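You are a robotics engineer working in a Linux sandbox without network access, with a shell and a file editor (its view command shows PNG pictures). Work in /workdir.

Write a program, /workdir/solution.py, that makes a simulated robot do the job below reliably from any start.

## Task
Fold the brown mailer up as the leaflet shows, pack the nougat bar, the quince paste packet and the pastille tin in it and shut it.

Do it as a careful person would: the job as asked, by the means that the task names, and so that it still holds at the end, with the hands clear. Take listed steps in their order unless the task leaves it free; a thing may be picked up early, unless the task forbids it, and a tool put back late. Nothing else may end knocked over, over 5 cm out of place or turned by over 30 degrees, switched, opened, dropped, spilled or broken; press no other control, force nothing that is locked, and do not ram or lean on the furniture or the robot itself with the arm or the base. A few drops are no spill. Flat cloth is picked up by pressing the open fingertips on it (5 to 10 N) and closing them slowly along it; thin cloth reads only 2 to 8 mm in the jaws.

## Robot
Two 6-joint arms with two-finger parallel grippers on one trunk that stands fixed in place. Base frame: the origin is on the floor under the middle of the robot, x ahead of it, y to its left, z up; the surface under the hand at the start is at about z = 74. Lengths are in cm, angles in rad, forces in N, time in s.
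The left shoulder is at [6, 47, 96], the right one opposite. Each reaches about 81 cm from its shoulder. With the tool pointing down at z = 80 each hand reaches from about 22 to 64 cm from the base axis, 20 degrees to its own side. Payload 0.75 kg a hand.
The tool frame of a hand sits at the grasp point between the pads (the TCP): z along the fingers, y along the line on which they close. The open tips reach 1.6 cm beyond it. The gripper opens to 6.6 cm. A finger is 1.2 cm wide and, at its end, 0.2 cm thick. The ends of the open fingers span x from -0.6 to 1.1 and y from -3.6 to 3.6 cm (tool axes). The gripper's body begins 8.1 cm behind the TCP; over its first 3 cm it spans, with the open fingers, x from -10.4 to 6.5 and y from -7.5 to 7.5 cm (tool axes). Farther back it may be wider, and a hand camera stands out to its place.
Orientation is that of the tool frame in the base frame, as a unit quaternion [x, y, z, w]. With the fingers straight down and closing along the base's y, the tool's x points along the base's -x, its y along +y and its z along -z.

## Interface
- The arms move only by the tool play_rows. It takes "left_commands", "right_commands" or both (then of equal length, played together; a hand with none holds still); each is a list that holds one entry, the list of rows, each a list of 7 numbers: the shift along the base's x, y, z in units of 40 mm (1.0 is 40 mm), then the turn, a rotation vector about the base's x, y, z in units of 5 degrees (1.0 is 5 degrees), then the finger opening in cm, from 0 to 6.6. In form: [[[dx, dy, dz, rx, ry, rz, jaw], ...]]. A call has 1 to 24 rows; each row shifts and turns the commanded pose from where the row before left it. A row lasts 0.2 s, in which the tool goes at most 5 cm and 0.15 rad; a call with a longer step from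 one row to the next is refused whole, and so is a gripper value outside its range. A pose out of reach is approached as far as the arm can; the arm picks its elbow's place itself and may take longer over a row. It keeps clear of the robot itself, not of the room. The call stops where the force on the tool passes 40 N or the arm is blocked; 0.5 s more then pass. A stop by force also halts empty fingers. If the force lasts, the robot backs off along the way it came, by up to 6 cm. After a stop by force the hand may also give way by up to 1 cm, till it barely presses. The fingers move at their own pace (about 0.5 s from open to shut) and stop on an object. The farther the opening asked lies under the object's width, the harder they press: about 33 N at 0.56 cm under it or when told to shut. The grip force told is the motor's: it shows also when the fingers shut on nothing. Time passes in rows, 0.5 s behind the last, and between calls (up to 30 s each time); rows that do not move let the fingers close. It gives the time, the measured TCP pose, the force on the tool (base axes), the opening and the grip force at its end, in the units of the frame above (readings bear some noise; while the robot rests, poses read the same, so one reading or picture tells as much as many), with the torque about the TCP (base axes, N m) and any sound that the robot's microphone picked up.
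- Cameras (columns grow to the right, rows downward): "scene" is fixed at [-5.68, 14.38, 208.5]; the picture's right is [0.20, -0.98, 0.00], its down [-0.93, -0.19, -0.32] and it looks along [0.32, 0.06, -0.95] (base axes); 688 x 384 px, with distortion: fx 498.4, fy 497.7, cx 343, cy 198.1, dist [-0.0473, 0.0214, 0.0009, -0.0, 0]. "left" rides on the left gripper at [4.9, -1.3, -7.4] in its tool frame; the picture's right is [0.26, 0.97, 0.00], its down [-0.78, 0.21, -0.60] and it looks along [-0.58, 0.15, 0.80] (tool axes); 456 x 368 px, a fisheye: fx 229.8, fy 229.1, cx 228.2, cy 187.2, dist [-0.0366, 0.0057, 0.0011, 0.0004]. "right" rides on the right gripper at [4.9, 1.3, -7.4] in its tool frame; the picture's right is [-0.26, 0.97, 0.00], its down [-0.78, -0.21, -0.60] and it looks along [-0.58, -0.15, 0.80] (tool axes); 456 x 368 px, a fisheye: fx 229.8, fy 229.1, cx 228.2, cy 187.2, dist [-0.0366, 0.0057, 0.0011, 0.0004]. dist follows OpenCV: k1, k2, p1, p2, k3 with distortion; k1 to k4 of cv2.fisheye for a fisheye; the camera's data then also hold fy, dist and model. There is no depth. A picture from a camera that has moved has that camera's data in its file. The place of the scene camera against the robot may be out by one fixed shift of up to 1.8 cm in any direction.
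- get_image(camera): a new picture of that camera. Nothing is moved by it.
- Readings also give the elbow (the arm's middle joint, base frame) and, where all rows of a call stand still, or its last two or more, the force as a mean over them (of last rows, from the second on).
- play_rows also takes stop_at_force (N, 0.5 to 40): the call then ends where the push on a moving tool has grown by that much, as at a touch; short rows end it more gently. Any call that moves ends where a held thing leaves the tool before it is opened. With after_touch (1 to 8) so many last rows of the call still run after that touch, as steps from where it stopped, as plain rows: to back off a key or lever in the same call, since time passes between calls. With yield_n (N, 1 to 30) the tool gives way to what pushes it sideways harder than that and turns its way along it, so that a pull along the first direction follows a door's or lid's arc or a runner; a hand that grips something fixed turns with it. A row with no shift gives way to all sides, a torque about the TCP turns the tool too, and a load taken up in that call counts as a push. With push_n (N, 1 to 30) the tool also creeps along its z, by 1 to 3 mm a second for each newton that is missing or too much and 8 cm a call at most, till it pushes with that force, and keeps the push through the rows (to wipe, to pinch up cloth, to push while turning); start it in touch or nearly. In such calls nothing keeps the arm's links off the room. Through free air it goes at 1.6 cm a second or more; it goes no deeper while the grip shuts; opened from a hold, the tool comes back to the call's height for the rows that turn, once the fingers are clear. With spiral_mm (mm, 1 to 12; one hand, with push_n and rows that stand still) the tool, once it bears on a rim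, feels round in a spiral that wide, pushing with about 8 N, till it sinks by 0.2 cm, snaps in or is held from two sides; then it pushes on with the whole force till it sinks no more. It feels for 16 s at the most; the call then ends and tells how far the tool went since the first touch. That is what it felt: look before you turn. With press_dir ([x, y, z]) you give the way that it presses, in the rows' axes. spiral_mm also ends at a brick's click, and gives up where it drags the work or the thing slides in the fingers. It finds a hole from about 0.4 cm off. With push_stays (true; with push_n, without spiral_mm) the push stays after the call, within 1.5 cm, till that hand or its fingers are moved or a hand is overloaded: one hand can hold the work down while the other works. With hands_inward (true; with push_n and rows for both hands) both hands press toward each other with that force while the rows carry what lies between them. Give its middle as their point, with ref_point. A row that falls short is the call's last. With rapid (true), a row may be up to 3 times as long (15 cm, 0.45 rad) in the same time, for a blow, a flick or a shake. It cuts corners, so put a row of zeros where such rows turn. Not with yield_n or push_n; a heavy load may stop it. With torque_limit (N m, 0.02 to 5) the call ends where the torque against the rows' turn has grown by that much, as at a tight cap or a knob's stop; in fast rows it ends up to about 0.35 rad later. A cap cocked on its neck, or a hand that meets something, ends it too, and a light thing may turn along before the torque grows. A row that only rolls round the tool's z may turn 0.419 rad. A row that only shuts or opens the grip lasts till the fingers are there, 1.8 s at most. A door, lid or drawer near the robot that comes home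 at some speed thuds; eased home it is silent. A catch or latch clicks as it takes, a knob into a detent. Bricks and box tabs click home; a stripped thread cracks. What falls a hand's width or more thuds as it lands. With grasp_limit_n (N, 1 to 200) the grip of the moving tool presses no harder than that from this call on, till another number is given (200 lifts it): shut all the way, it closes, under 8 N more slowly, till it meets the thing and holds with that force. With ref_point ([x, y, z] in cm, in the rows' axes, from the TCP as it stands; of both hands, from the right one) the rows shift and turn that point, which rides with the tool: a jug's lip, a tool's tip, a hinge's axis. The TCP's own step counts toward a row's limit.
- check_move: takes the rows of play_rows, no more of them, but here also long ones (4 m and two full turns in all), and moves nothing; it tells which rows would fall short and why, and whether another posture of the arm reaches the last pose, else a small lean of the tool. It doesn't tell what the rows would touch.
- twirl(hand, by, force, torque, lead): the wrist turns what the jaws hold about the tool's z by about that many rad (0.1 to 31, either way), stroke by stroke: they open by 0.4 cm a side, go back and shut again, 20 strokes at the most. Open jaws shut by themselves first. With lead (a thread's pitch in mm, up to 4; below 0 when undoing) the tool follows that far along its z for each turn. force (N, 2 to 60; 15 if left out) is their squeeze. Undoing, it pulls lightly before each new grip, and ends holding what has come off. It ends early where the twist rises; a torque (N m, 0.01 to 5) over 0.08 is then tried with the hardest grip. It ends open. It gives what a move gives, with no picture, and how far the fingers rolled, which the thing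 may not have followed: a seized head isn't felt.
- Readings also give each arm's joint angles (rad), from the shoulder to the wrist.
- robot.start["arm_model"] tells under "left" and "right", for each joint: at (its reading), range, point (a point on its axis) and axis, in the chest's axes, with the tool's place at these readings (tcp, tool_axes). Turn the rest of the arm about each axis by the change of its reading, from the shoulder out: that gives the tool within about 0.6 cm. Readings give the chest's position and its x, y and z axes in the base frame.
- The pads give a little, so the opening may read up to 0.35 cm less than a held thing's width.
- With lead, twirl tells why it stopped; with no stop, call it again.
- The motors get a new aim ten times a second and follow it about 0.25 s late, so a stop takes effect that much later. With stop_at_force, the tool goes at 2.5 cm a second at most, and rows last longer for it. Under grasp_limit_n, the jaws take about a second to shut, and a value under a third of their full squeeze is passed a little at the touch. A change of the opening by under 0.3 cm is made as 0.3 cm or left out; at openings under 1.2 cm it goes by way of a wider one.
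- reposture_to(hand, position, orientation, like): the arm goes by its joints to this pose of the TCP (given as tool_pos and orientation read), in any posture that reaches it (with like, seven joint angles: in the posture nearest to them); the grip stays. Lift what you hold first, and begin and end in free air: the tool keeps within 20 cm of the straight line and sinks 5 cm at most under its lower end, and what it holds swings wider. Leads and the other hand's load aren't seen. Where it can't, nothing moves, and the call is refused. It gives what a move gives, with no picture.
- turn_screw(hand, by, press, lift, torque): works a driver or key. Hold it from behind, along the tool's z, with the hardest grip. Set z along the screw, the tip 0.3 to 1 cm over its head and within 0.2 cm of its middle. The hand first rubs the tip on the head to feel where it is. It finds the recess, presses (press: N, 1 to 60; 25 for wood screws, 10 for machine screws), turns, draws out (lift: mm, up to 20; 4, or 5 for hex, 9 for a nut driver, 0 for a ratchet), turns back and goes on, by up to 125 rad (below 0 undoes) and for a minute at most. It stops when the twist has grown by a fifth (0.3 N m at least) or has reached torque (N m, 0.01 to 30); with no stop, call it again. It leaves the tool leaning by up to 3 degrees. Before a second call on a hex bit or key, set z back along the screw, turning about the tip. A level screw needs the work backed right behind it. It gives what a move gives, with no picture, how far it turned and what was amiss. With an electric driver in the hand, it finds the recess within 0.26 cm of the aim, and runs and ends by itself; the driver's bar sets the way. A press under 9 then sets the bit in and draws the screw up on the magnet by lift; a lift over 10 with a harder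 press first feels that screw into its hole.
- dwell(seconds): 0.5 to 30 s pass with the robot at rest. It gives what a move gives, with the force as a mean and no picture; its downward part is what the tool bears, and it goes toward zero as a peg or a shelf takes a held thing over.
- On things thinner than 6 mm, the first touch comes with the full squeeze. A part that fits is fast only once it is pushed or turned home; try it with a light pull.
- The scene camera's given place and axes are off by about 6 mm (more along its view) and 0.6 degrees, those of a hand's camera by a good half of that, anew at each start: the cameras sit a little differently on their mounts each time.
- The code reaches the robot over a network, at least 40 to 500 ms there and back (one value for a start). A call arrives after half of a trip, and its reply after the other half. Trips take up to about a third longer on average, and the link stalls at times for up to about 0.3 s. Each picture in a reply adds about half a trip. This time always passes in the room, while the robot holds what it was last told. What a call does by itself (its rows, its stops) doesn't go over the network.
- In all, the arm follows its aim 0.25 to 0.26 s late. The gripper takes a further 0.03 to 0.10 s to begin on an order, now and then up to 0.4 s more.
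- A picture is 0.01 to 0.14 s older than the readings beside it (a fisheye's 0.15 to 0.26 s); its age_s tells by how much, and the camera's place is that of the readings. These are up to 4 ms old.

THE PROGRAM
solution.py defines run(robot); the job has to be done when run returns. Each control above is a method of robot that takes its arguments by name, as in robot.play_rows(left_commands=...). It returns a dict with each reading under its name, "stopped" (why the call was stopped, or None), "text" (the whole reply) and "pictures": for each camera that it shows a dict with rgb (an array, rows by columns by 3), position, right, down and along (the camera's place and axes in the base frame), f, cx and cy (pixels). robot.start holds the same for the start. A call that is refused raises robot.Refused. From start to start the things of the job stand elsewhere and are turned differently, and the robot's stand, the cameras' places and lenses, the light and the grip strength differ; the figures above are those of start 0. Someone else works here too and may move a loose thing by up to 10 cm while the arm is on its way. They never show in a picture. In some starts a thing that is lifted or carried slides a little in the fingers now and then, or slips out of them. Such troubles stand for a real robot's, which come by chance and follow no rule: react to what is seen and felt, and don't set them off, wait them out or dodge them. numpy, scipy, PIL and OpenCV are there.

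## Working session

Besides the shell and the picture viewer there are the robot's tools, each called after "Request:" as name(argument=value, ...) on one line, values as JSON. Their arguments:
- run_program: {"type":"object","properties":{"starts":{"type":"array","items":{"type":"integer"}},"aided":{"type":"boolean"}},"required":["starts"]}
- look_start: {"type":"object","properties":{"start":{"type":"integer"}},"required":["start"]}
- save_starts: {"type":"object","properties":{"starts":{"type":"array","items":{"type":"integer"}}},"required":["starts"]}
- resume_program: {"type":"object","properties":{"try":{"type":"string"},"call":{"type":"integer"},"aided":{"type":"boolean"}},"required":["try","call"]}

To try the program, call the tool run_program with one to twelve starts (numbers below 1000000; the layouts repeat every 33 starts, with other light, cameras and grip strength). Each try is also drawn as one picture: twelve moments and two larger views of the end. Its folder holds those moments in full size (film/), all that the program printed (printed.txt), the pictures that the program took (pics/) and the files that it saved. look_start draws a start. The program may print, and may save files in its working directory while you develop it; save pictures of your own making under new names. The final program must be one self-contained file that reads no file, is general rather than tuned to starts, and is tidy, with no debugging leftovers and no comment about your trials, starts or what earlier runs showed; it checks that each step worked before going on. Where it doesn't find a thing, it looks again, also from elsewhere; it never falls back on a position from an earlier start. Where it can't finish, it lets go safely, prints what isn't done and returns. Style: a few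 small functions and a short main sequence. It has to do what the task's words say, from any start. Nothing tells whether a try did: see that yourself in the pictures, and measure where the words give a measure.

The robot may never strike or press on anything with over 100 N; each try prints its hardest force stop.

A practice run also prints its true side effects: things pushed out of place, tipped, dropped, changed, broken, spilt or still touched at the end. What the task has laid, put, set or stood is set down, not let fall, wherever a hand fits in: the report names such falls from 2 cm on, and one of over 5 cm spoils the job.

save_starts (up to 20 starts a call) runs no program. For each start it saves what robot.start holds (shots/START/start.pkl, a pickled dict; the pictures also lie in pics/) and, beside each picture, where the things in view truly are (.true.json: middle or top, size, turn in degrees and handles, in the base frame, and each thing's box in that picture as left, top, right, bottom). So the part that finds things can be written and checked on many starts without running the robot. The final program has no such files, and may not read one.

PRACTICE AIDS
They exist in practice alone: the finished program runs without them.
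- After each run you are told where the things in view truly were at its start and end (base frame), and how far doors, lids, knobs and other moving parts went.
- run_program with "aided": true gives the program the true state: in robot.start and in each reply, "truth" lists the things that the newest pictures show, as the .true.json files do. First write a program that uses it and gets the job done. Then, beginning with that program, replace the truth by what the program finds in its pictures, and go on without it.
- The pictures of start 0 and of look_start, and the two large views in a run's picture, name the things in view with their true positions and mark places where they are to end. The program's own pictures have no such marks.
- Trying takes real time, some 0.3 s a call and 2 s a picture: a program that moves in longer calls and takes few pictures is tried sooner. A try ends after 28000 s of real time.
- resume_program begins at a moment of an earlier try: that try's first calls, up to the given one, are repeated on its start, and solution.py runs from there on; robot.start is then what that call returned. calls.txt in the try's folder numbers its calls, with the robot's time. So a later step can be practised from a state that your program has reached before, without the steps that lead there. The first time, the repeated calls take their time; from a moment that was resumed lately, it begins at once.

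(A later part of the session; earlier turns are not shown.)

Request:
run_program(starts=[231,238,247,252,256,260,261,262,263,233,240,242], aided=false)

```text
start 231: the program ran to its end; ended at 923 s after 462 calls; force stops 1, the hardest at 40 N; side effects: none; picture: runs/047_start231/film.png
truly, at the start (base frame, cm): brown mailer middle [30.6, 9.8, 74.1], turned -79.0 degrees; nougat bar middle [44.0, 35.9, 74.8], turned -155.0 degrees; brown mailer inside top [31.0, 9.8, 74.3], turned -79.0 degrees; quince paste packet middle [44.6, -9.4, 74.8], turned -15.0 degrees; pastille tin middle [41.0, 47.5, 74.8], turned -3.0 degrees; brown mailer left inner wall middle [27.0, 29.1, 74.1], turned to 0.0 degrees (shut 90.0, open 0.0); brown mailer right outer wall middle [33.0, -2.6, 74.1], turned to -0.0 degrees (shut 90.0, open 0.0); brown mailer right front ear middle [24.2, -3.2, 74.1], turned to -0.0 degrees (shut 90.0, open 0.0); brown mailer left back ear middle [37.1, 22.7, 74.1], turned to 0.0 degrees (shut 90.0, open 0.0); brown mailer left lid wing middle [46.0, 23.5, 74.1], turned to 0.0 degrees (shut 90.0, open 0.0); brown mailer right wall top middle [33.7, -6.1, 74.1], turned to 0.0 degrees (shut 90.0, open 0.0); brown mailer left wall top middle [27.6, 25.7, 74.1], turned to 0.0 degrees (shut 90.0, open 0.0); brown mailer front wall middle [21.9, 8.1, 74.1], turned to 0.0 degrees (shut 90.0, open 0.0); leaflet middle [67.9, 45.5, 87.3], turned -89.0 degrees; brown mailer right inner wall middle [34.3, -9.6, 74.1], turned to 0.0 degrees (shut 90.0, open 0.0); brown mailer right back ear middle [41.4, 0.1, 74.1], turned to 0.0 degrees (shut 90.0, open 0.0)
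truly, at the end (base frame, cm): brown mailer right wall top middle [33.9, -10.5, 80.6], turned to 93.2 degrees (shut 90.0, open 0.0); brown mailer left wall top middle [35.6, 7.5, 80.6], turned to 93.0 degrees (shut 90.0, open 0.0); brown mailer right outer wall middle [33.8, -10.8, 77.4], turned to 89.6 degrees (shut 90.0, open 0.0); brown mailer right inner wall middle [33.9, -10.1, 77.4], turned to 86.1 degrees (shut 90.0, open 0.0); brown mailer left outer wall middle [35.6, 7.8, 77.4], turned to 89.6 degrees (shut 90.0, open 0.0); brown mailer right lid wing middle [34.1, -9.1, 78.1], turned to 103.3 degrees (shut 90.0, open 0.0); brown mailer left inner wall middle [35.6, 7.1, 77.4], turned to 86.4 degrees (shut 90.0, open 0.0); brown mailer left lid wing middle [35.6, 6.1, 78.1], turned to 103.1 degrees (shut 90.0, open 0.0); brown mailer lid middle [34.8, -1.5, 80.4], turned to 91.2 degrees (shut 90.0, open 0.0); brown mailer front wall middle [29.1, -0.9, 77.4], turned to 89.2 degrees (shut 90.0, open 0.0); brown mailer tuck flap middle [29.4, -1.0, 77.3], turned to 88.4 degrees (shut 90.0, open 0.0); brown mailer back wall middle [40.3, -2.0, 77.4], turned to 91.2 degrees (shut 90.0, open 0.0); leaflet middle [67.9, 45.5, 87.3], turned -89.0 degrees
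truly, parts that move: brown mailer left inner wall turns from 90 (shut) to 0 (open) degrees: 0 at the start, 0 to 109.1 on the way, 86.4 at the end; brown mailer right outer wall turns from 90 (shut) to 0 (open) degrees: -0 at the start, -0 to 93.1 on the way, 89.6 at the end; brown mailer right front ear turns from 90 (shut) to 0 (open) degrees: -0 at the start, -38.7 to 169.4 on the way, 89.5 at the end; brown mailer left back ear turns from 90 (shut) to 0 (open) degrees: 0 at the start, -1.1 to 165.1 on the way, 89.5 at the end; brown mailer left lid wing turns from 90 (shut) to 0 (open) degrees: 0 at the start, 0 to 172 on the way, 103.1 at the end; brown mailer right wall top turns from 90 (shut) to 0 (open) degrees: 0 at the start, -0.2 to 98.1 on the way, 93.2 at the end; brown mailer left wall top turns from 90 (shut) to 0 (open) degrees: 0 at the start, -0.2 to 98.1 on the way, 93 at the end; brown mailer front wall turns from 90 (shut) to 0 (open) degrees: 0 at the start, 0 to 149.6 on the way, 89.2 at the end
crease the right flap: a move was stopped: stopped in row 8 (right hand): the force on the tool passed its limit at 40 N (the readings are from after the stop); the commanded pose is now the measured one
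The mailer is folded, packed and shut.

start 238: the program ran to its end; ended at 901 s after 487 calls; force stops 0; side effects: none; picture: runs/047_start238/film.png
truly, at the start (base frame, cm): brown mailer middle [29.0, 13.3, 74.1], turned -61.0 degrees; nougat bar middle [36.5, 42.9, 74.8], turned -31.0 degrees; brown mailer inside top [29.4, 13.5, 74.3], turned -61.0 degrees; quince paste packet middle [35.9, -23.2, 74.8], turned 156.0 degrees; pastille tin middle [35.1, 57.7, 74.8], turned 106.0 degrees; brown mailer right front ear middle [26.9, -1.0, 74.1], turned to -0.0 degrees (shut 90.0, open 0.0); brown mailer right outer wall middle [35.1, 2.2, 74.1], turned to -0.0 degrees (shut 90.0, open 0.0); brown mailer front wall middle [21.2, 9.0, 74.1], turned to 0.0 degrees (shut 90.0, open 0.0); brown mailer right wall top middle [36.8, -0.9, 74.1], turned to 0.0 degrees (shut 90.0, open 0.0); brown mailer right inner wall middle [38.5, -4.0, 74.1], turned to 0.0 degrees (shut 90.0, open 0.0); brown mailer right back ear middle [42.2, 7.4, 74.1], turned to 0.0 degrees (shut 90.0, open 0.0); brown mailer left lid wing middle [39.4, 31.1, 74.1], turned to 0.0 degrees (shut 90.0, open 0.0); brown mailer back wall middle [36.8, 17.6, 74.1], turned to -0.0 degrees (shut 90.0, open 0.0); brown mailer left back ear middle [31.2, 27.6, 74.1], turned to 0.0 degrees (shut 90.0, open 0.0); brown mailer left front ear middle [15.8, 19.2, 74.1], turned to -0.0 degrees (shut 90.0, open 0.0); brown mailer left outer wall middle [23.0, 24.3, 74.1], turned to -0.0 degrees (shut 90.0, open 0.0)
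truly, at the end (base frame, cm): brown mailer middle [33.8, -1.1, 74.1], turned -93.0 degrees; brown mailer right wall top middle [33.3, -10.1, 80.6], turned to 93.2 degrees (shut 90.0, open 0.0); brown mailer left wall top middle [34.3, 7.9, 80.6], turned to 93.1 degrees (shut 90.0, open 0.0); brown mailer right outer wall middle [33.3, -10.4, 77.4], turned to 89.6 degrees (shut 90.0, open 0.0); brown mailer left outer wall middle [34.3, 8.2, 77.4], turned to 89.6 degrees (shut 90.0, open 0.0); brown mailer right inner wall middle [33.3, -9.7, 77.4], turned to 86.2 degrees (shut 90.0, open 0.0); brown mailer right lid wing middle [33.5, -8.7, 78.1], turned to 103.2 degrees (shut 90.0, open 0.0); brown mailer left inner wall middle [34.2, 7.5, 77.4], turned to 86.2 degrees (shut 90.0, open 0.0); brown mailer left lid wing middle [34.3, 6.5, 78.1], turned to 103.1 degrees (shut 90.0, open 0.0); brown mailer lid middle [33.8, -1.1, 80.4], turned to 91.3 degrees (shut 90.0, open 0.0); brown mailer tuck flap middle [28.4, -0.8, 77.3], turned to 88.3 degrees (shut 90.0, open 0.0); brown mailer front wall middle [28.1, -0.8, 77.4], turned to 89.2 degrees (shut 90.0, open 0.0); brown mailer back wall middle [39.4, -1.4, 77.4], turned to 91.2 degrees (shut 90.0, open 0.0); leaflet middle [66.5, 45.5, 87.3], turned -89.0 degrees
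truly, parts that move: brown mailer right front ear turns from 90 (shut) to 0 (open) degrees: -0 at the start, -27.9 to 168.5 on the way, 89.5 at the end; brown mailer right outer wall turns from 90 (shut) to 0 (open) degrees: -0 at the start, -0.1 to 92.7 on the way, 89.6 at the end; brown mailer front wall turns from 90 (shut) to 0 (open) degrees: 0 at the start, 0 to 146.8 on the way, 89.2 at the end; brown mailer right wall top turns from 90 (shut) to 0 (open) degrees: 0 at the start, 0 to 98.1 on the way, 93.2 at the end; brown mailer right inner wall turns from 90 (shut) to 0 (open) degrees: 0 at the start, 0 to 109.9 on the way, 86.2 at the end; brown mailer right back ear turns from 90 (shut) to 0 (open) degrees: 0 at the start, -4.2 to 167.1 on the way, 89.5 at the end; brown mailer left lid wing turns from 90 (shut) to 0 (open) degrees: 0 at the start, 0 to 172 on the way, 103.1 at the end; brown mailer back wall turns from 90 (shut) to 0 (open) degrees: -0 at the start, -0 to 136.9 on the way, 91.2 at the end
The mailer is folded, packed and shut.

start 247: the program ran to its end; ended at 956 s after 474 calls; force stops 1, the hardest at 40 N; side effects: none; picture: runs/047_start247/film.png
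truly, at the start (base frame, cm): brown mailer middle [26.8, 9.8, 74.1], turned -114.0 degrees; nougat bar middle [38.2, 50.1, 74.8], turned -70.0 degrees; brown mailer inside top [27.2, 9.6, 74.3], turned -114.0 degrees; quince paste packet middle [44.3, -15.2, 74.8], turned 159.0 degrees; pastille tin middle [40.8, 35.6, 74.8], turned 130.0 degrees; brown mailer right back ear middle [30.1, -4.3, 74.1], turned to 0.0 degrees (shut 90.0, open 0.0); brown mailer right outer wall middle [21.7, -1.7, 74.1], turned to -0.0 degrees (shut 90.0, open 0.0); brown mailer back wall middle [35.0, 6.1, 74.1], turned to -0.0 degrees (shut 90.0, open 0.0); brown mailer right wall top middle [20.2, -5.0, 74.1], turned to 0.0 degrees (shut 90.0, open 0.0); brown mailer right lid wing middle [38.6, -7.1, 74.1], turned to 0.0 degrees (shut 90.0, open 0.0); brown mailer right inner wall middle [18.8, -8.2, 74.1], turned to 0.0 degrees (shut 90.0, open 0.0); brown mailer lid middle [42.9, 2.6, 74.1], turned to -0.0 degrees (shut 90.0, open 0.0); brown mailer right front ear middle [14.1, 2.9, 74.1], turned to -0.0 degrees (shut 90.0, open 0.0); brown mailer front wall middle [18.7, 13.4, 74.1], turned to 0.0 degrees (shut 90.0, open 0.0); brown mailer left back ear middle [39.5, 16.7, 74.1], turned to 0.0 degrees (shut 90.0, open 0.0); brown mailer left inner wall middle [34.9, 27.8, 74.1], turned to 0.0 degrees (shut 90.0, open 0.0)
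truly, at the end (base frame, cm): brown mailer right wall top middle [33.7, -9.6, 80.6], turned to 93.4 degrees (shut 90.0, open 0.0); brown mailer left wall top middle [35.0, 8.4, 80.6], turned to 92.9 degrees (shut 90.0, open 0.0); brown mailer right outer wall middle [33.6, -9.9, 77.4], turned to 89.6 degrees (shut 90.0, open 0.0); brown mailer right inner wall middle [33.7, -9.2, 77.4], turned to 86.0 degrees (shut 90.0, open 0.0); brown mailer right lid wing middle [33.9, -8.2, 78.1], turned to 103.3 degrees (shut 90.0, open 0.0); brown mailer left outer wall middle [35.0, 8.7, 77.4], turned to 89.6 degrees (shut 90.0, open 0.0); brown mailer left inner wall middle [35.0, 8.0, 77.4], turned to 86.4 degrees (shut 90.0, open 0.0); brown mailer left lid wing middle [35.0, 7.0, 78.1], turned to 103.1 degrees (shut 90.0, open 0.0); brown mailer lid middle [34.4, -0.6, 80.4], turned to 91.2 degrees (shut 90.0, open 0.0); brown mailer front wall middle [28.7, -0.2, 77.4], turned to 89.2 degrees (shut 90.0, open 0.0); brown mailer tuck flap middle [29.0, -0.2, 77.3], turned to 88.4 degrees (shut 90.0, open 0.0); brown mailer back wall middle [39.9, -1.0, 77.4], turned to 91.2 degrees (shut 90.0, open 0.0); leaflet middle [66.5, 44.3, 87.3], turned -91.0 degrees
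truly, parts that move: brown mailer right back ear turns from 90 (shut) to 0 (open) degrees: 0 at the start, -1.7 to 169.9 on the way, 89.5 at the end; brown mailer right outer wall turns from 90 (shut) to 0 (open) degrees: -0 at the start, -0 to 92.8 on the way, 89.6 at the end; brown mailer back wall turns from 90 (shut) to 0 (open) degrees: -0 at the start, -0 to 135.3 on the way, 91.2 at the end; brown mailer right wall top turns from 90 (shut) to 0 (open) degrees: 0 at the start, -0.1 to 98.2 on the way, 93.4 at the end; brown mailer right lid wing turns from 90 (shut) to 0 (open) degrees: 0 at the start, -2.8 to 172 on the way, 103.3 at the end; brown mailer right inner wall turns from 90 (shut) to 0 (open) degrees: 0 at the start, 0 to 94.3 on the way, 86 at the end; brown mailer lid turns from 90 (shut) to 0 (open) degrees: -0 at the start, -81.8 to 91.3 on the way, 91.2 at the end; brown mailer right front ear turns from 90 (shut) to 0 (open) degrees: -0 at the start, -31.5 to 167.2 on the way, 89.5 at the end
fold the right ears: not far enough
The mailer is folded, packed and shut.

start 252: the program ran to its end; ended at 988 s after 498 calls; force stops 0; side effects: none; picture: runs/047_start252/film.png
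truly, at the start (base frame, cm): brown mailer middle [29.7, 8.6, 74.1], turned -73.0 degrees; nougat bar middle [25.4, 48.2, 74.8], turned 92.0 degrees; brown mailer inside top [30.1, 8.7, 74.3], turned -73.0 degrees; quince paste packet middle [50.8, -12.9, 74.8], turned 6.0 degrees; pastille tin middle [43.3, 46.4, 74.8], turned 168.0 degrees; brown mailer right outer wall middle [33.5, -3.4, 74.1], turned to -0.0 degrees (shut 90.0, open 0.0); brown mailer right front ear middle [24.8, -5.0, 74.1], turned to -0.0 degrees (shut 90.0, open 0.0); brown mailer front wall middle [21.2, 5.9, 74.1], turned to 0.0 degrees (shut 90.0, open 0.0); brown mailer right wall top middle [34.5, -6.9, 74.1], turned to 0.0 degrees (shut 90.0, open 0.0); brown mailer right back ear middle [41.5, 0.2, 74.1], turned to 0.0 degrees (shut 90.0, open 0.0); brown mailer right inner wall middle [35.6, -10.2, 74.1], turned to 0.0 degrees (shut 90.0, open 0.0); brown mailer back wall middle [38.2, 11.2, 74.1], turned to -0.0 degrees (shut 90.0, open 0.0); brown mailer left front ear middle [17.9, 17.0, 74.1], turned to -0.0 degrees (shut 90.0, open 0.0); brown mailer left outer wall middle [26.0, 20.6, 74.1], turned to -0.0 degrees (shut 90.0, open 0.0); brown mailer right lid wing middle [49.7, 3.7, 74.1], turned to 0.0 degrees (shut 90.0, open 0.0); brown mailer left back ear middle [34.7, 22.2, 74.1], turned to 0.0 degrees (shut 90.0, open 0.0)
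truly, at the end (base frame, cm): brown mailer middle [33.6, -2.2, 74.1], turned -96.0 degrees; brown mailer right wall top middle [32.6, -11.2, 80.6], turned to 93.4 degrees (shut 90.0, open 0.0); brown mailer left wall top middle [34.6, 6.7, 80.6], turned to 93.0 degrees (shut 90.0, open 0.0); brown mailer right outer wall middle [32.6, -11.5, 77.4], turned to 89.6 degrees (shut 90.0, open 0.0); brown mailer right inner wall middle [32.7, -10.8, 77.4], turned to 85.9 degrees (shut 90.0, open 0.0); brown mailer left outer wall middle [34.7, 7.0, 77.4], turned to 89.6 degrees (shut 90.0, open 0.0); brown mailer right lid wing middle [32.9, -9.9, 78.1], turned to 103.2 degrees (shut 90.0, open 0.0); brown mailer left inner wall middle [34.6, 6.3, 77.4], turned to 86.4 degrees (shut 90.0, open 0.0); brown mailer left lid wing middle [34.6, 5.3, 78.1], turned to 103.1 degrees (shut 90.0, open 0.0); brown mailer lid middle [33.7, -2.3, 80.4], turned to 91.3 degrees (shut 90.0, open 0.0); brown mailer front wall middle [28.0, -1.6, 77.4], turned to 89.3 degrees (shut 90.0, open 0.0); brown mailer tuck flap middle [28.3, -1.7, 77.3], turned to 88.3 degrees (shut 90.0, open 0.0); brown mailer back wall middle [39.2, -2.9, 77.4], turned to 91.1 degrees (shut 90.0, open 0.0)
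truly, parts that move: brown mailer right outer wall turns from 90 (shut) to 0 (open) degrees: -0 at the start, -0.1 to 91.8 on the way, 89.6 at the end; brown mailer right front ear turns from 90 (shut) to 0 (open) degrees: -0 at the start, -36.1 to 163.8 on the way, 89.5 at the end; brown mailer front wall turns from 90 (shut) to 0 (open) degrees: 0 at the start, 0 to 148.9 on the way, 89.3 at the end; brown mailer right wall top turns from 90 (shut) to 0 (open) degrees: 0 at the start, 0 to 98.1 on the way, 93.4 at the end; brown mailer right back ear turns from 90 (shut) to 0 (open) degrees: 0 at the start, -5.5 to 172 on the way, 89.5 at the end; brown mailer right inner wall turns from 90 (shut) to 0 (open) degrees: 0 at the start, 0 to 110.7 on the way, 85.9 at the end; brown mailer back wall turns from 90 (shut) to 0 (open) degrees: -0 at the start, -0 to 137.6 on the way, 91.1 at the end; brown mailer left front ear turns from 90 (shut) to 0 (open) degrees: -0 at the start, -36.1 to 155.7 on the way, 89.5 at the end
crease a wing: not far enough
The mailer is folded, packed and shut.

start 256: the program ran to its end; ended at 916 s after 492 calls; force stops 0; side effects: none; picture: runs/047_start256/film.png
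truly, at the start (base frame, cm): brown mailer middle [28.0, 14.6, 74.1], turned -117.0 degrees; nougat bar middle [36.3, 46.7, 74.8], turned 1.0 degrees; brown mailer inside top [28.3, 14.4, 74.3], turned -117.0 degrees; quince paste packet middle [40.2, -22.1, 74.8], turned -68.0 degrees; pastille tin middle [49.4, 37.3, 74.8], turned -124.0 degrees; brown mailer right back ear middle [30.5, 0.4, 74.1], turned to 0.0 degrees (shut 90.0, open 0.0); brown mailer right outer wall middle [22.2, 3.4, 74.1], turned to -0.0 degrees (shut 90.0, open 0.0); brown mailer back wall middle [35.9, 10.5, 74.1], turned to -0.0 degrees (shut 90.0, open 0.0); brown mailer right wall top middle [20.5, 0.2, 74.1], turned to 0.0 degrees (shut 90.0, open 0.0); brown mailer right inner wall middle [18.9, -2.9, 74.1], turned to 0.0 degrees (shut 90.0, open 0.0); brown mailer right front ear middle [14.9, 8.4, 74.1], turned to -0.0 degrees (shut 90.0, open 0.0); brown mailer right lid wing middle [38.8, -2.9, 74.1], turned to 0.0 degrees (shut 90.0, open 0.0); brown mailer front wall middle [20.1, 18.7, 74.1], turned to 0.0 degrees (shut 90.0, open 0.0); brown mailer lid middle [43.6, 6.5, 74.1], turned to -0.0 degrees (shut 90.0, open 0.0); brown mailer left back ear middle [41.0, 20.8, 74.1], turned to 0.0 degrees (shut 90.0, open 0.0); brown mailer left outer wall middle [33.7, 25.8, 74.1], turned to -0.0 degrees (shut 90.0, open 0.0)
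truly, at the end (base frame, cm): brown mailer middle [33.8, -1.1, 74.1], turned -96.0 degrees; brown mailer right wall top middle [32.9, -10.1, 80.6], turned to 93.2 degrees (shut 90.0, open 0.0); brown mailer left wall top middle [34.8, 7.8, 80.6], turned to 93.1 degrees (shut 90.0, open 0.0); brown mailer right outer wall middle [32.8, -10.4, 77.4], turned to 89.6 degrees (shut 90.0, open 0.0); brown mailer right inner wall middle [32.9, -9.7, 77.4], turned to 86.1 degrees (shut 90.0, open 0.0); brown mailer left outer wall middle [34.8, 8.2, 77.4], turned to 89.6 degrees (shut 90.0, open 0.0); brown mailer right lid wing middle [33.1, -8.8, 78.1], turned to 103.2 degrees (shut 90.0, open 0.0); brown mailer left inner wall middle [34.7, 7.5, 77.4], turned to 86.3 degrees (shut 90.0, open 0.0); brown mailer left lid wing middle [34.7, 6.5, 78.1], turned to 103.1 degrees (shut 90.0, open 0.0); brown mailer lid middle [33.8, -1.1, 80.4], turned to 91.2 degrees (shut 90.0, open 0.0); brown mailer tuck flap middle [28.4, -0.6, 77.3], turned to 88.4 degrees (shut 90.0, open 0.0); brown mailer front wall middle [28.1, -0.5, 77.4], turned to 89.2 degrees (shut 90.0, open 0.0); brown mailer back wall middle [39.4, -1.7, 77.4], turned to 91.2 degrees (shut 90.0, open 0.0); leaflet middle [66.4, 46.6, 87.3], turned -89.0 degrees
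truly, parts that move: brown mailer right back ear turns from 90 (shut) to 0 (open) degrees: 0 at the start, -3.2 to 168.5 on the way, 89.5 at the end; brown mailer right outer wall turns from 90 (shut) to 0 (open) degrees: -0 at the start, -0 to 92.7 on the way, 89.6 at the end; brown mailer back wall turns from 90 (shut) to 0 (open) degrees: -0 at the start, -0 to 136.3 on the way, 91.2 at the end; brown mailer right wall top turns from 90 (shut) to 0 (open) degrees: 0 at the start, -0.1 to 98 on the way, 93.2 at the end; brown mailer right inner wall turns from 90 (shut) to 0 (open) degrees: 0 at the start, 0 to 109.8 on the way, 86.1 at the end; brown mailer right front ear turns from 90 (shut) to 0 (open) degrees: -0 at the start, -37.3 to 169.7 on the way, 89.5 at the end; brown mailer right lid wing turns from 90 (shut) to 0 (open) degrees: 0 at the start, -2.7 to 172 on the way, 103.2 at the end; brown mailer front wall turns from 90 (shut) to 0 (open) degrees: 0 at the start, 0 to 149.2 on the way, 89.2 at the end
The mailer is folded, packed and shut.

start 260: the program ran to its end; ended at 881 s after 468 calls; force stops 0; side effects: none; picture: runs/047_start260/film.png
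truly, at the start (base frame, cm): brown mailer middle [26.0, 20.1, 74.1], turned -93.0 degrees; nougat bar middle [34.6, 47.3, 74.8], turned 14.0 degrees; brown mailer inside top [26.4, 20.1, 74.3], turned -93.0 degrees; quince paste packet middle [33.5, -14.2, 74.8], turned 14.0 degrees; pastille tin middle [41.6, 39.1, 74.8], turned -162.0 degrees; brown mailer right wall top middle [25.1, 4.0, 74.1], turned to 0.0 degrees (shut 90.0, open 0.0); brown mailer right outer wall middle [25.3, 7.6, 74.1], turned to -0.0 degrees (shut 90.0, open 0.0); brown mailer right inner wall middle [24.9, 0.5, 74.1], turned to 0.0 degrees (shut 90.0, open 0.0); brown mailer right back ear middle [34.1, 8.2, 74.1], turned to 0.0 degrees (shut 90.0, open 0.0); brown mailer right front ear middle [16.6, 9.2, 74.1], turned to -0.0 degrees (shut 90.0, open 0.0); brown mailer right lid wing middle [43.1, 8.5, 74.1], turned to 0.0 degrees (shut 90.0, open 0.0); brown mailer back wall middle [34.9, 19.6, 74.1], turned to -0.0 degrees (shut 90.0, open 0.0); brown mailer front wall middle [17.2, 20.7, 74.1], turned to 0.0 degrees (shut 90.0, open 0.0); brown mailer lid middle [43.7, 19.1, 74.1], turned to -0.0 degrees (shut 90.0, open 0.0); brown mailer left inner wall middle [27.2, 39.8, 74.1], turned to 0.0 degrees (shut 90.0, open 0.0); brown mailer left wall top middle [27.0, 36.3, 74.1], turned to 0.0 degrees (shut 90.0, open 0.0)
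truly, at the end (base frame, cm): brown mailer middle [34.2, -1.3, 74.1], turned -94.0 degrees; brown mailer right wall top middle [33.6, -10.3, 80.6], turned to 93.7 degrees (shut 90.0, open 0.0); brown mailer left wall top middle [34.8, 7.7, 80.6], turned to 93.0 degrees (shut 90.0, open 0.0); brown mailer right outer wall middle [33.5, -10.6, 77.4], turned to 89.6 degrees (shut 90.0, open 0.0); brown mailer right inner wall middle [33.6, -9.9, 77.4], turned to 85.6 degrees (shut 90.0, open 0.0); brown mailer right lid wing middle [33.8, -8.9, 78.1], turned to 103.3 degrees (shut 90.0, open 0.0); brown mailer left outer wall middle [34.8, 8.1, 77.4], turned to 89.6 degrees (shut 90.0, open 0.0); brown mailer left inner wall middle [34.7, 7.3, 77.4], turned to 86.4 degrees (shut 90.0, open 0.0); brown mailer left lid wing middle [34.8, 6.4, 78.1], turned to 103.1 degrees (shut 90.0, open 0.0); brown mailer lid middle [34.2, -1.3, 80.4], turned to 91.2 degrees (shut 90.0, open 0.0); brown mailer tuck flap middle [28.8, -0.9, 77.3], turned to 88.4 degrees (shut 90.0, open 0.0); brown mailer front wall middle [28.5, -0.9, 77.4], turned to 89.2 degrees (shut 90.0, open 0.0); brown mailer back wall middle [39.7, -1.6, 77.4], turned to 91.2 degrees (shut 90.0, open 0.0); leaflet middle [64.5, 46.5, 87.3], turned -85.0 degrees
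truly, parts that move: brown mailer right wall top turns from 90 (shut) to 0 (open) degrees: 0 at the start, -0.2 to 98.1 on the way, 93.7 at the end; brown mailer right outer wall turns from 90 (shut) to 0 (open) degrees: -0 at the start, -0 to 93.1 on the way, 89.6 at the end; brown mailer right inner wall turns from 90 (shut) to 0 (open) degrees: 0 at the start, 0 to 97.3 on the way, 85.6 at the end; brown mailer right back ear turns from 90 (shut) to 0 (open) degrees: 0 at the start, -3.5 to 161.4 on the way, 89.5 at the end; brown mailer right front ear turns from 90 (shut) to 0 (open) degrees: -0 at the start, -41.3 to 172 on the way, 89.5 at the end; brown mailer right lid wing turns from 90 (shut) to 0 (open) degrees: 0 at the start, -2.5 to 172 on the way, 103.3 at the end; brown mailer back wall turns from 90 (shut) to 0 (open) degrees: -0 at the start, -0.1 to 136.4 on the way, 91.2 at the end; brown mailer front wall turns from 90 (shut) to 0 (open) degrees: 0 at the start, 0 to 150.2 on the way, 89.2 at the end
The mailer is folded, packed and shut.

start 261: the program ran to its end; ended at 1098 s after 573 calls; force stops 0; side effects: none; picture: runs/047_start261/film.png
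truly, at the start (base frame, cm): brown mailer middle [31.2, -11.0, 74.1], turned -159.0 degrees; nougat bar middle [62.9, 7.6, 74.8], turned 20.0 degrees; brown mailer inside top [31.3, -11.3, 74.3], turned -159.0 degrees; quince paste packet middle [24.8, -42.6, 74.8], turned -121.0 degrees; pastille tin middle [58.4, -13.0, 74.8], turned 37.0 degrees; brown mailer tuck flap middle [40.4, -35.3, 74.1], turned to -0.0 degrees (shut 90.0, open 0.0); brown mailer left front ear middle [38.8, 1.3, 74.1], turned to -0.0 degrees (shut 90.0, open 0.0); brown mailer front wall middle [28.0, -2.7, 74.1], turned to 0.0 degrees (shut 90.0, open 0.0); brown mailer lid middle [37.4, -27.5, 74.1], turned to -0.0 degrees (shut 90.0, open 0.0); brown mailer left outer wall middle [42.9, -6.5, 74.1], turned to -0.0 degrees (shut 90.0, open 0.0); brown mailer left wall top middle [46.3, -5.2, 74.1], turned to 0.0 degrees (shut 90.0, open 0.0); brown mailer left lid wing middle [47.4, -23.7, 74.1], turned to 0.0 degrees (shut 90.0, open 0.0); brown mailer left inner wall middle [49.6, -4.0, 74.1], turned to 0.0 degrees (shut 90.0, open 0.0); brown mailer right lid wing middle [27.5, -31.2, 74.1], turned to 0.0 degrees (shut 90.0, open 0.0); brown mailer left back ear middle [45.0, -15.1, 74.1], turned to 0.0 degrees (shut 90.0, open 0.0); brown mailer back wall middle [34.3, -19.3, 74.1], turned to -0.0 degrees (shut 90.0, open 0.0)
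truly, at the end (base frame, cm): brown mailer middle [34.0, -1.0, 74.1], turned -94.0 degrees; brown mailer right wall top middle [33.4, -10.0, 80.6], turned to 93.0 degrees (shut 90.0, open 0.0); brown mailer left wall top middle [34.6, 8.0, 80.6], turned to 93.0 degrees (shut 90.0, open 0.0); brown mailer right outer wall middle [33.4, -10.4, 77.4], turned to 89.6 degrees (shut 90.0, open 0.0); brown mailer left outer wall middle [34.6, 8.3, 77.4], turned to 89.6 degrees (shut 90.0, open 0.0); brown mailer right inner wall middle [33.4, -9.7, 77.4], turned to 86.3 degrees (shut 90.0, open 0.0); brown mailer right lid wing middle [33.6, -8.7, 78.1], turned to 103.3 degrees (shut 90.0, open 0.0); brown mailer left inner wall middle [34.5, 7.6, 77.4], turned to 86.4 degrees (shut 90.0, open 0.0); brown mailer left lid wing middle [34.6, 6.6, 78.1], turned to 103.1 degrees (shut 90.0, open 0.0); brown mailer lid middle [34.0, -1.0, 80.4], turned to 91.2 degrees (shut 90.0, open 0.0); brown mailer tuck flap middle [28.6, -0.7, 77.3], turned to 88.4 degrees (shut 90.0, open 0.0); brown mailer front wall middle [28.3, -0.7, 77.4], turned to 89.2 degrees (shut 90.0, open 0.0); brown mailer back wall middle [39.6, -1.4, 77.4], turned to 91.2 degrees (shut 90.0, open 0.0)
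truly, parts that move: brown mailer tuck flap turns from 90 (shut) to 0 (open) degrees: -0 at the start, -0 to 115 on the way, 88.4 at the end; brown mailer left front ear turns from 90 (shut) to 0 (open) degrees: -0 at the start, -48.9 to 155.4 on the way, 89.5 at the end; brown mailer front wall turns from 90 (shut) to 0 (open) degrees: 0 at the start, -0.2 to 152.2 on the way, 89.2 at the end; brown mailer lid turns from 90 (shut) to 0 (open) degrees: -0 at the start, -80.4 to 91.3 on the way, 91.2 at the end; brown mailer left outer wall turns from 90 (shut) to 0 (open) degrees: -0 at the start, -0.1 to 90.4 on the way, 89.6 at the end; brown mailer left wall top turns from 90 (shut) to 0 (open) degrees: 0 at the start, -0.5 to 98.1 on the way, 93 at the end; brown mailer left lid wing turns from 90 (shut) to 0 (open) degrees: 0 at the start, -2.9 to 172 on the way, 103.1 at the end; brown mailer left inner wall turns from 90 (shut) to 0 (open) degrees: 0 at the start, 0 to 104.7 on the way, 86.4 at the end
a move was stopped: out of reach
the right hand cannot reach [41.  1. 87.]
the pastille tin is not in the fingers
The mailer is folded, packed and shut.

start 262: the program ran to its end; ended at 1076 s after 465 calls; force stops 0; side effects: none; picture: runs/047_start262/film.png
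truly, at the start (base frame, cm): brown mailer middle [26.1, 13.1, 74.1], turned -96.0 degrees; nougat bar middle [27.1, 51.9, 74.8], turned -143.0 degrees; brown mailer inside top [26.5, 13.0, 74.3], turned -96.0 degrees; quince paste packet middle [48.2, -11.4, 74.8], turned -113.0 degrees; pastille tin middle [41.4, 35.3, 74.8], turned -69.0 degrees; brown mailer right outer wall middle [24.8, 0.6, 74.1], turned to -0.0 degrees (shut 90.0, open 0.0); brown mailer right back ear middle [33.6, 0.7, 74.1], turned to 0.0 degrees (shut 90.0, open 0.0); brown mailer right wall top middle [24.4, -3.0, 74.1], turned to 0.0 degrees (shut 90.0, open 0.0); brown mailer right inner wall middle [24.0, -6.5, 74.1], turned to 0.0 degrees (shut 90.0, open 0.0); brown mailer back wall middle [35.0, 12.1, 74.1], turned to -0.0 degrees (shut 90.0, open 0.0); brown mailer right front ear middle [16.2, 2.6, 74.1], turned to -0.0 degrees (shut 90.0, open 0.0); brown mailer left inner wall middle [28.2, 32.7, 74.1], turned to 0.0 degrees (shut 90.0, open 0.0); brown mailer right lid wing middle [42.5, 0.7, 74.1], turned to 0.0 degrees (shut 90.0, open 0.0); brown mailer left wall top middle [27.9, 29.2, 74.1], turned to 0.0 degrees (shut 90.0, open 0.0); brown mailer front wall middle [17.3, 14.0, 74.1], turned to 0.0 degrees (shut 90.0, open 0.0); brown mailer lid middle [43.7, 11.2, 74.1], turned to -0.0 degrees (shut 90.0, open 0.0)
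truly, at the end (base frame, cm): brown mailer right wall top middle [33.2, -10.2, 80.6], turned to 93.1 degrees (shut 90.0, open 0.0); brown mailer left wall top middle [34.3, 7.8, 80.6], turned to 92.9 degrees (shut 90.0, open 0.0); brown mailer right outer wall middle [33.2, -10.5, 77.4], turned to 89.6 degrees (shut 90.0, open 0.0); brown mailer left outer wall middle [34.3, 8.1, 77.4], turned to 89.6 degrees (shut 90.0, open 0.0); brown mailer right inner wall middle [33.2, -9.8, 77.4], turned to 86.2 degrees (shut 90.0, open 0.0); brown mailer right lid wing middle [33.4, -8.8, 78.1], turned to 103.3 degrees (shut 90.0, open 0.0); brown mailer left inner wall middle [34.3, 7.4, 77.4], turned to 86.4 degrees (shut 90.0, open 0.0); brown mailer left lid wing middle [34.3, 6.4, 78.1], turned to 103.1 degrees (shut 90.0, open 0.0); brown mailer lid middle [33.8, -1.2, 80.4], turned to 91.3 degrees (shut 90.0, open 0.0); brown mailer tuck flap middle [28.4, -0.9, 77.3], turned to 88.3 degrees (shut 90.0, open 0.0); brown mailer front wall middle [28.1, -0.9, 77.4], turned to 89.3 degrees (shut 90.0, open 0.0); brown mailer back wall middle [39.3, -1.5, 77.4], turned to 91.1 degrees (shut 90.0, open 0.0); leaflet middle [66.0, 44.1, 87.3], turned -86.0 degrees
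truly, parts that move: brown mailer right outer wall turns from 90 (shut) to 0 (open) degrees: -0 at the start, -0.1 to 93.4 on the way, 89.6 at the end; brown mailer right back ear turns from 90 (shut) to 0 (open) degrees: 0 at the start, -2.9 to 172 on the way, 89.5 at the end; brown mailer right wall top turns from 90 (shut) to 0 (open) degrees: 0 at the start, -0.1 to 98 on the way, 93.1 at the end; brown mailer right inner wall turns from 90 (shut) to 0 (open) degrees: 0 at the start, 0 to 104 on the way, 86.2 at the end; brown mailer back wall turns from 90 (shut) to 0 (open) degrees: -0 at the start, -0.2 to 136 on the way, 91.1 at the end; brown mailer right front ear turns from 90 (shut) to 0 (open) degrees: -0 at the start, -31.9 to 171.9 on the way, 89.5 at the end; brown mailer left inner wall turns from 90 (shut) to 0 (open) degrees: 0 at the start, 0 to 109.2 on the way, 86.4 at the end; brown mailer right lid wing turns from 90 (shut) to 0 (open) degrees: 0 at the start, -4.2 to 172 on the way, 103.3 at the end
crease the front wall: not far enough
crease the front wall: not far enough
The mailer is folded, packed and shut.

start 263: the program ran to its end; ended at 257 s after 163 calls; force stops 1, the hardest at 40 N; side effects: treat box is still touched; treat box does not stay where it was left; picture: runs/047_start263/film.png
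truly, at the start (base frame, cm): brown mailer middle [30.3, 16.0, 74.1], turned -88.0 degrees; nougat bar middle [40.1, 52.9, 74.8], turned 121.0 degrees; brown mailer inside top [30.7, 16.0, 74.3], turned -88.0 degrees; quince paste packet middle [39.1, -16.5, 74.8], turned -90.0 degrees; pastille tin middle [45.9, 36.6, 74.8], turned 72.0 degrees; brown mailer right outer wall middle [30.7, 3.4, 74.1], turned to -0.0 degrees (shut 90.0, open 0.0); brown mailer right wall top middle [30.8, -0.2, 74.1], turned to 0.0 degrees (shut 90.0, open 0.0); brown mailer right inner wall middle [30.9, -3.7, 74.1], turned to 0.0 degrees (shut 90.0, open 0.0); brown mailer right front ear middle [21.9, 4.3, 74.1], turned to -0.0 degrees (shut 90.0, open 0.0); brown mailer right back ear middle [39.4, 4.8, 74.1], turned to 0.0 degrees (shut 90.0, open 0.0); brown mailer front wall middle [21.5, 15.8, 74.1], turned to 0.0 degrees (shut 90.0, open 0.0); brown mailer back wall middle [39.2, 16.3, 74.1], turned to -0.0 degrees (shut 90.0, open 0.0); brown mailer right lid wing middle [48.3, 6.0, 74.1], turned to 0.0 degrees (shut 90.0, open 0.0); brown mailer lid middle [48.0, 16.6, 74.1], turned to -0.0 degrees (shut 90.0, open 0.0); brown mailer left inner wall middle [29.7, 35.7, 74.1], turned to 0.0 degrees (shut 90.0, open 0.0); brown mailer left wall top middle [29.8, 32.2, 74.1], turned to 0.0 degrees (shut 90.0, open 0.0)
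truly, at the end (base frame, cm): brown mailer middle [39.2, -12.8, 84.2], turned -78.0 degrees; nougat bar middle [40.1, 52.9, 74.8], turned 121.0 degrees; brown mailer inside top [39.5, -12.5, 84.4], turned -78.0 degrees; quince paste packet middle [47.5, -22.4, 74.8], turned -180.0 degrees; pastille tin middle [45.9, 36.6, 74.8], turned 72.0 degrees; brown mailer right outer wall middle [41.2, -22.5, 91.9], turned to -0.3 degrees (shut 90.0, open 0.0); brown mailer right front ear middle [32.8, -24.4, 89.9], turned to 0.0 degrees (shut 90.0, open 0.0); brown mailer front wall middle [30.9, -15.5, 82.9], turned to 13.5 degrees (shut 90.0, open 0.0); brown mailer right wall top middle [41.8, -25.3, 94.1], turned to -0.6 degrees (shut 90.0, open 0.0); brown mailer right back ear middle [49.0, -18.6, 93.0], turned to 0.0 degrees (shut 90.0, open 0.0); brown mailer right inner wall middle [41.9, -27.4, 96.9], turned to 18.9 degrees (shut 90.0, open 0.0); brown mailer back wall middle [47.3, -9.6, 86.0], turned to -1.7 degrees (shut 90.0, open 0.0); brown mailer left front ear middle [29.1, -6.4, 76.1], turned to 7.5 degrees (shut 90.0, open 0.0); brown mailer left outer wall middle [36.9, -2.7, 77.1], turned to 13.3 degrees (shut 90.0, open 0.0); brown mailer right lid wing middle [56.8, -14.4, 94.6], turned to 16.1 degrees (shut 90.0, open 0.0); brown mailer left back ear middle [45.2, -0.6, 79.2], turned to 8.3 degrees (shut 90.0, open 0.0)
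truly, parts that move: brown mailer right outer wall turns from 90 (shut) to 0 (open) degrees: -0 at the start, -0.3 to 0.1 on the way, -0.3 at the end; brown mailer right wall top turns from 90 (shut) to 0 (open) degrees: 0 at the start, -0.7 to 3.3 on the way, -0.6 at the end; brown mailer right inner wall turns from 90 (shut) to 0 (open) degrees: 0 at the start, 0 to 45.2 on the way, 18.9 at the end; brown mailer right front ear turns from 90 (shut) to 0 (open) degrees: -0 at the start, -0 to -0 on the way, 0 at the end; brown mailer right back ear turns from 90 (shut) to 0 (open) degrees: 0 at the start, 0 to 0 on the way, 0 at the end; brown mailer front wall turns from 90 (shut) to 0 (open) degrees: 0 at the start, 0 to 42.4 on the way, 13.5 at the end; brown mailer back wall turns from 90 (shut) to 0 (open) degrees: -0 at the start, -1.7 to 3.2 on the way, -1.7 at the end; brown mailer right lid wing turns from 90 (shut) to 0 (open) degrees: 0 at the start, 0 to 40.2 on the way, 16.1 at the end
the mailer is not where it should be. Not done: the front wall, the back wall, the right wall, the left wall, packing, the flaps of the lid, shutting the lid.

start 233: the program ran to its end; ended at 1220 s after 537 calls; force stops 0; side effects: none; picture: runs/047_start233/film.png
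truly, at the start (base frame, cm): brown mailer middle [30.7, 9.2, 74.1], turned -84.0 degrees; nougat bar middle [34.6, 50.5, 74.8], turned -110.0 degrees; brown mailer inside top [31.1, 9.2, 74.3], turned -84.0 degrees; quince paste packet middle [29.5, -19.5, 74.8], turned 104.0 degrees; pastille tin middle [45.3, 51.6, 74.8], turned 9.0 degrees; brown mailer front wall middle [21.9, 8.3, 74.1], turned to 0.0 degrees (shut 90.0, open 0.0); brown mailer right outer wall middle [31.9, -3.3, 74.1], turned to -0.0 degrees (shut 90.0, open 0.0); brown mailer right front ear middle [23.1, -3.1, 74.1], turned to -0.0 degrees (shut 90.0, open 0.0); brown mailer right wall top middle [32.3, -6.9, 74.1], turned to 0.0 degrees (shut 90.0, open 0.0); brown mailer back wall middle [39.6, 10.1, 74.1], turned to -0.0 degrees (shut 90.0, open 0.0); brown mailer right back ear middle [40.6, -1.4, 74.1], turned to 0.0 degrees (shut 90.0, open 0.0); brown mailer right inner wall middle [32.7, -10.4, 74.1], turned to 0.0 degrees (shut 90.0, open 0.0); brown mailer left front ear middle [20.8, 19.8, 74.1], turned to -0.0 degrees (shut 90.0, open 0.0); brown mailer left outer wall middle [29.4, 21.7, 74.1], turned to -0.0 degrees (shut 90.0, open 0.0); brown mailer left back ear middle [38.3, 21.5, 74.1], turned to 0.0 degrees (shut 90.0, open 0.0); brown mailer lid middle [48.2, 11.0, 74.1], turned to -0.0 degrees (shut 90.0, open 0.0)
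truly, at the end (base frame, cm): brown mailer middle [33.8, -1.4, 74.1], turned -96.0 degrees; brown mailer right wall top middle [32.8, -10.4, 80.6], turned to 93.4 degrees (shut 90.0, open 0.0); brown mailer left wall top middle [34.7, 7.6, 80.6], turned to 93.1 degrees (shut 90.0, open 0.0); brown mailer right outer wall middle [32.8, -10.7, 77.4], turned to 89.6 degrees (shut 90.0, open 0.0); brown mailer left outer wall middle [34.7, 7.9, 77.4], turned to 89.6 degrees (shut 90.0, open 0.0); brown mailer right inner wall middle [32.9, -10.0, 77.4], turned to 86.0 degrees (shut 90.0, open 0.0); brown mailer right lid wing middle [33.1, -9.0, 78.1], turned to 103.3 degrees (shut 90.0, open 0.0); brown mailer left inner wall middle [34.7, 7.2, 77.4], turned to 86.3 degrees (shut 90.0, open 0.0); brown mailer left lid wing middle [34.7, 6.2, 78.1], turned to 103.1 degrees (shut 90.0, open 0.0); brown mailer lid middle [33.8, -1.4, 80.4], turned to 91.2 degrees (shut 90.0, open 0.0); brown mailer front wall middle [28.1, -0.8, 77.4], turned to 89.2 degrees (shut 90.0, open 0.0); brown mailer tuck flap middle [28.4, -0.8, 77.3], turned to 88.4 degrees (shut 90.0, open 0.0); brown mailer back wall middle [39.3, -2.0, 77.4], turned to 91.2 degrees (shut 90.0, open 0.0); leaflet middle [68.2, 43.5, 87.3], turned -90.0 degrees
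truly, parts that move: brown mailer front wall turns from 90 (shut) to 0 (open) degrees: 0 at the start, 0 to 149.3 on the way, 89.2 at the end; brown mailer right outer wall turns from 90 (shut) to 0 (open) degrees: -0 at the start, -0 to 93.3 on the way, 89.6 at the end; brown mailer right front ear turns from 90 (shut) to 0 (open) degrees: -0 at the start, -37.8 to 172 on the way, 89.5 at the end; brown mailer right wall top turns from 90 (shut) to 0 (open) degrees: 0 at the start, -0.1 to 98 on the way, 93.4 at the end; brown mailer back wall turns from 90 (shut) to 0 (open) degrees: -0 at the start, -0.9 to 136.5 on the way, 91.2 at the end; brown mailer right back ear turns from 90 (shut) to 0 (open) degrees: 0 at the start, -3.6 to 166.5 on the way, 89.5 at the end; brown mailer right inner wall turns from 90 (shut) to 0 (open) degrees: 0 at the start, 0 to 101.3 on the way, 86 at the end; brown mailer left front ear turns from 90 (shut) to 0 (open) degrees: -0 at the start, -37.8 to 157.5 on the way, 89.5 at the end
crease the front wall: not far enough
crease the front wall: not far enough
crease the front wall: not far enough
crease the front wall: not far enough
The mailer is folded, packed and shut.

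start 240: the program ran to its end; ended at 860 s after 457 calls; force stops 0; side effects: none; picture: runs/047_start240/film.png
truly, at the start (base frame, cm): brown mailer middle [24.7, 17.3, 74.1], turned -89.0 degrees; nougat bar middle [44.5, 47.6, 74.8], turned 109.0 degrees; brown mailer inside top [25.1, 17.3, 74.3], turned -89.0 degrees; quince paste packet middle [46.2, -20.4, 74.8], turned -150.0 degrees; pastille tin middle [49.4, 35.3, 74.8], turned 175.0 degrees; brown mailer right wall top middle [24.9, 1.2, 74.1], turned to 0.0 degrees (shut 90.0, open 0.0); brown mailer right outer wall middle [24.8, 4.7, 74.1], turned to -0.0 degrees (shut 90.0, open 0.0); brown mailer right inner wall middle [24.9, -2.4, 74.1], turned to 0.0 degrees (shut 90.0, open 0.0); brown mailer right back ear middle [33.6, 5.9, 74.1], turned to 0.0 degrees (shut 90.0, open 0.0); brown mailer left inner wall middle [24.4, 37.0, 74.1], turned to 0.0 degrees (shut 90.0, open 0.0); brown mailer left wall top middle [24.5, 33.5, 74.1], turned to 0.0 degrees (shut 90.0, open 0.0); brown mailer right front ear middle [16.0, 5.7, 74.1], turned to -0.0 degrees (shut 90.0, open 0.0); brown mailer right lid wing middle [42.4, 6.9, 74.1], turned to 0.0 degrees (shut 90.0, open 0.0); brown mailer left outer wall middle [24.5, 29.9, 74.1], turned to -0.0 degrees (shut 90.0, open 0.0); brown mailer back wall middle [33.6, 17.4, 74.1], turned to -0.0 degrees (shut 90.0, open 0.0); brown mailer left back ear middle [33.3, 28.9, 74.1], turned to 0.0 degrees (shut 90.0, open 0.0)
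truly, at the end (base frame, cm): brown mailer right wall top middle [33.0, -9.8, 80.6], turned to 93.3 degrees (shut 90.0, open 0.0); brown mailer left wall top middle [34.1, 8.3, 80.6], turned to 93.0 degrees (shut 90.0, open 0.0); brown mailer right outer wall middle [33.0, -10.1, 77.4], turned to 89.6 degrees (shut 90.0, open 0.0); brown mailer right inner wall middle [33.0, -9.4, 77.4], turned to 86.0 degrees (shut 90.0, open 0.0); brown mailer right lid wing middle [33.2, -8.4, 78.1], turned to 103.3 degrees (shut 90.0, open 0.0); brown mailer left outer wall middle [34.1, 8.6, 77.4], turned to 89.6 degrees (shut 90.0, open 0.0); brown mailer left inner wall middle [34.1, 7.9, 77.4], turned to 86.4 degrees (shut 90.0, open 0.0); brown mailer left lid wing middle [34.2, 6.9, 78.1], turned to 103.1 degrees (shut 90.0, open 0.0); brown mailer lid middle [33.6, -0.8, 80.4], turned to 91.3 degrees (shut 90.0, open 0.0); brown mailer front wall middle [27.9, -0.4, 77.4], turned to 89.2 degrees (shut 90.0, open 0.0); brown mailer tuck flap middle [28.2, -0.4, 77.3], turned to 88.3 degrees (shut 90.0, open 0.0); brown mailer back wall middle [39.2, -1.1, 77.4], turned to 91.1 degrees (shut 90.0, open 0.0); leaflet middle [66.9, 43.6, 87.3], turned -94.0 degrees
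truly, parts that move: brown mailer right wall top turns from 90 (shut) to 0 (open) degrees: 0 at the start, -0.1 to 98.1 on the way, 93.3 at the end; brown mailer right outer wall turns from 90 (shut) to 0 (open) degrees: -0 at the start, -0.1 to 94 on the way, 89.6 at the end; brown mailer right inner wall turns from 90 (shut) to 0 (open) degrees: 0 at the start, 0 to 109.8 on the way, 86 at the end; brown mailer right back ear turns from 90 (shut) to 0 (open) degrees: 0 at the start, -4.1 to 172 on the way, 89.5 at the end; brown mailer left inner wall turns from 90 (shut) to 0 (open) degrees: 0 at the start, 0 to 97.9 on the way, 86.4 at the end; brown mailer left wall top turns from 90 (shut) to 0 (open) degrees: 0 at the start, -0.4 to 98.1 on the way, 93 at the end; brown mailer right front ear turns from 90 (shut) to 0 (open) degrees: -0 at the start, -36.4 to 172 on the way, 89.5 at the end; brown mailer right lid wing turns from 90 (shut) to 0 (open) degrees: 0 at the start, -0.6 to 172 on the way, 103.3 at the end
crease the front wall: not far enough
The mailer is folded, packed and shut.

start 242: the program ran to its end; ended at 1029 s after 489 calls; force stops 1, the hardest at 40 N; side effects: none; picture: runs/047_start242/film.png
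truly, at the start (base frame, cm): brown mailer middle [30.4, 11.7, 74.1], turned -84.0 degrees; nougat bar middle [25.1, 45.6, 74.8], turned 41.0 degrees; brown mailer inside top [30.8, 11.7, 74.3], turned -84.0 degrees; quince paste packet middle [42.0, -17.4, 74.8], turned -169.0 degrees; pastille tin middle [41.0, 38.5, 74.8], turned 26.0 degrees; brown mailer right outer wall middle [31.7, -0.9, 74.1], turned to -0.0 degrees (shut 90.0, open 0.0); brown mailer right front ear middle [22.8, -0.6, 74.1], turned to -0.0 degrees (shut 90.0, open 0.0); brown mailer front wall middle [21.6, 10.8, 74.1], turned to 0.0 degrees (shut 90.0, open 0.0); brown mailer right wall top middle [32.0, -4.4, 74.1], turned to 0.0 degrees (shut 90.0, open 0.0); brown mailer right back ear middle [40.3, 1.1, 74.1], turned to 0.0 degrees (shut 90.0, open 0.0); brown mailer back wall middle [39.3, 12.5, 74.1], turned to -0.0 degrees (shut 90.0, open 0.0); brown mailer right inner wall middle [32.4, -7.9, 74.1], turned to 0.0 degrees (shut 90.0, open 0.0); brown mailer left front ear middle [20.6, 22.3, 74.1], turned to -0.0 degrees (shut 90.0, open 0.0); brown mailer left outer wall middle [29.2, 24.2, 74.1], turned to -0.0 degrees (shut 90.0, open 0.0); brown mailer right lid wing middle [49.0, 2.8, 74.1], turned to 0.0 degrees (shut 90.0, open 0.0); brown mailer left back ear middle [38.0, 24.0, 74.1], turned to 0.0 degrees (shut 90.0, open 0.0)
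truly, at the end (base frame, cm): brown mailer middle [33.9, -1.0, 74.1], turned -95.0 degrees; brown mailer right wall top middle [33.1, -10.0, 80.6], turned to 93.5 degrees (shut 90.0, open 0.0); brown mailer left wall top middle [34.8, 7.9, 80.6], turned to 93.0 degrees (shut 90.0, open 0.0); brown mailer right outer wall middle [33.1, -10.4, 77.4], turned to 89.6 degrees (shut 90.0, open 0.0); brown mailer left outer wall middle [34.8, 8.3, 77.4], turned to 89.6 degrees (shut 90.0, open 0.0); brown mailer right inner wall middle [33.2, -9.7, 77.4], turned to 85.8 degrees (shut 90.0, open 0.0); brown mailer right lid wing middle [33.4, -8.7, 78.1], turned to 103.3 degrees (shut 90.0, open 0.0); brown mailer left inner wall middle [34.7, 7.6, 77.4], turned to 86.4 degrees (shut 90.0, open 0.0); brown mailer left lid wing middle [34.8, 6.6, 78.1], turned to 103.1 degrees (shut 90.0, open 0.0); brown mailer lid middle [34.0, -1.1, 80.4], turned to 91.3 degrees (shut 90.0, open 0.0); brown mailer front wall middle [28.3, -0.5, 77.4], turned to 89.3 degrees (shut 90.0, open 0.0); brown mailer tuck flap middle [28.6, -0.6, 77.3], turned to 88.3 degrees (shut 90.0, open 0.0); brown mailer back wall middle [39.5, -1.6, 77.4], turned to 91.1 degrees (shut 90.0, open 0.0); leaflet middle [67.0, 43.8, 87.3], turned -94.0 degrees
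truly, parts that move: brown mailer right outer wall turns from 90 (shut) to 0 (open) degrees: -0 at the start, -0.1 to 93 on the way, 89.6 at the end; brown mailer right front ear turns from 90 (shut) to 0 (open) degrees: -0 at the start, -41.9 to 171.1 on the way, 89.5 at the end; brown mailer front wall turns from 90 (shut) to 0 (open) degrees: 0 at the start, 0 to 150.4 on the way, 89.3 at the end; brown mailer right wall top turns from 90 (shut) to 0 (open) degrees: 0 at the start, -0.3 to 98 on the way, 93.5 at the end; brown mailer right back ear turns from 90 (shut) to 0 (open) degrees: 0 at the start, -4.7 to 167.1 on the way, 89.5 at the end; brown mailer back wall turns from 90 (shut) to 0 (open) degrees: -0 at the start, -0 to 137.1 on the way, 91.1 at the end; brown mailer right inner wall turns from 90 (shut) to 0 (open) degrees: 0 at the start, 0 to 99.7 on the way, 85.8 at the end; brown mailer left front ear turns from 90 (shut) to 0 (open) degrees: -0 at the start, -41.9 to 155.6 on the way, 89.5 at the end
fold the right ears: not far enough
the quince paste packet is not in the fingers
the quince paste packet is not in the fingers
The mailer is folded, packed and shut.
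```

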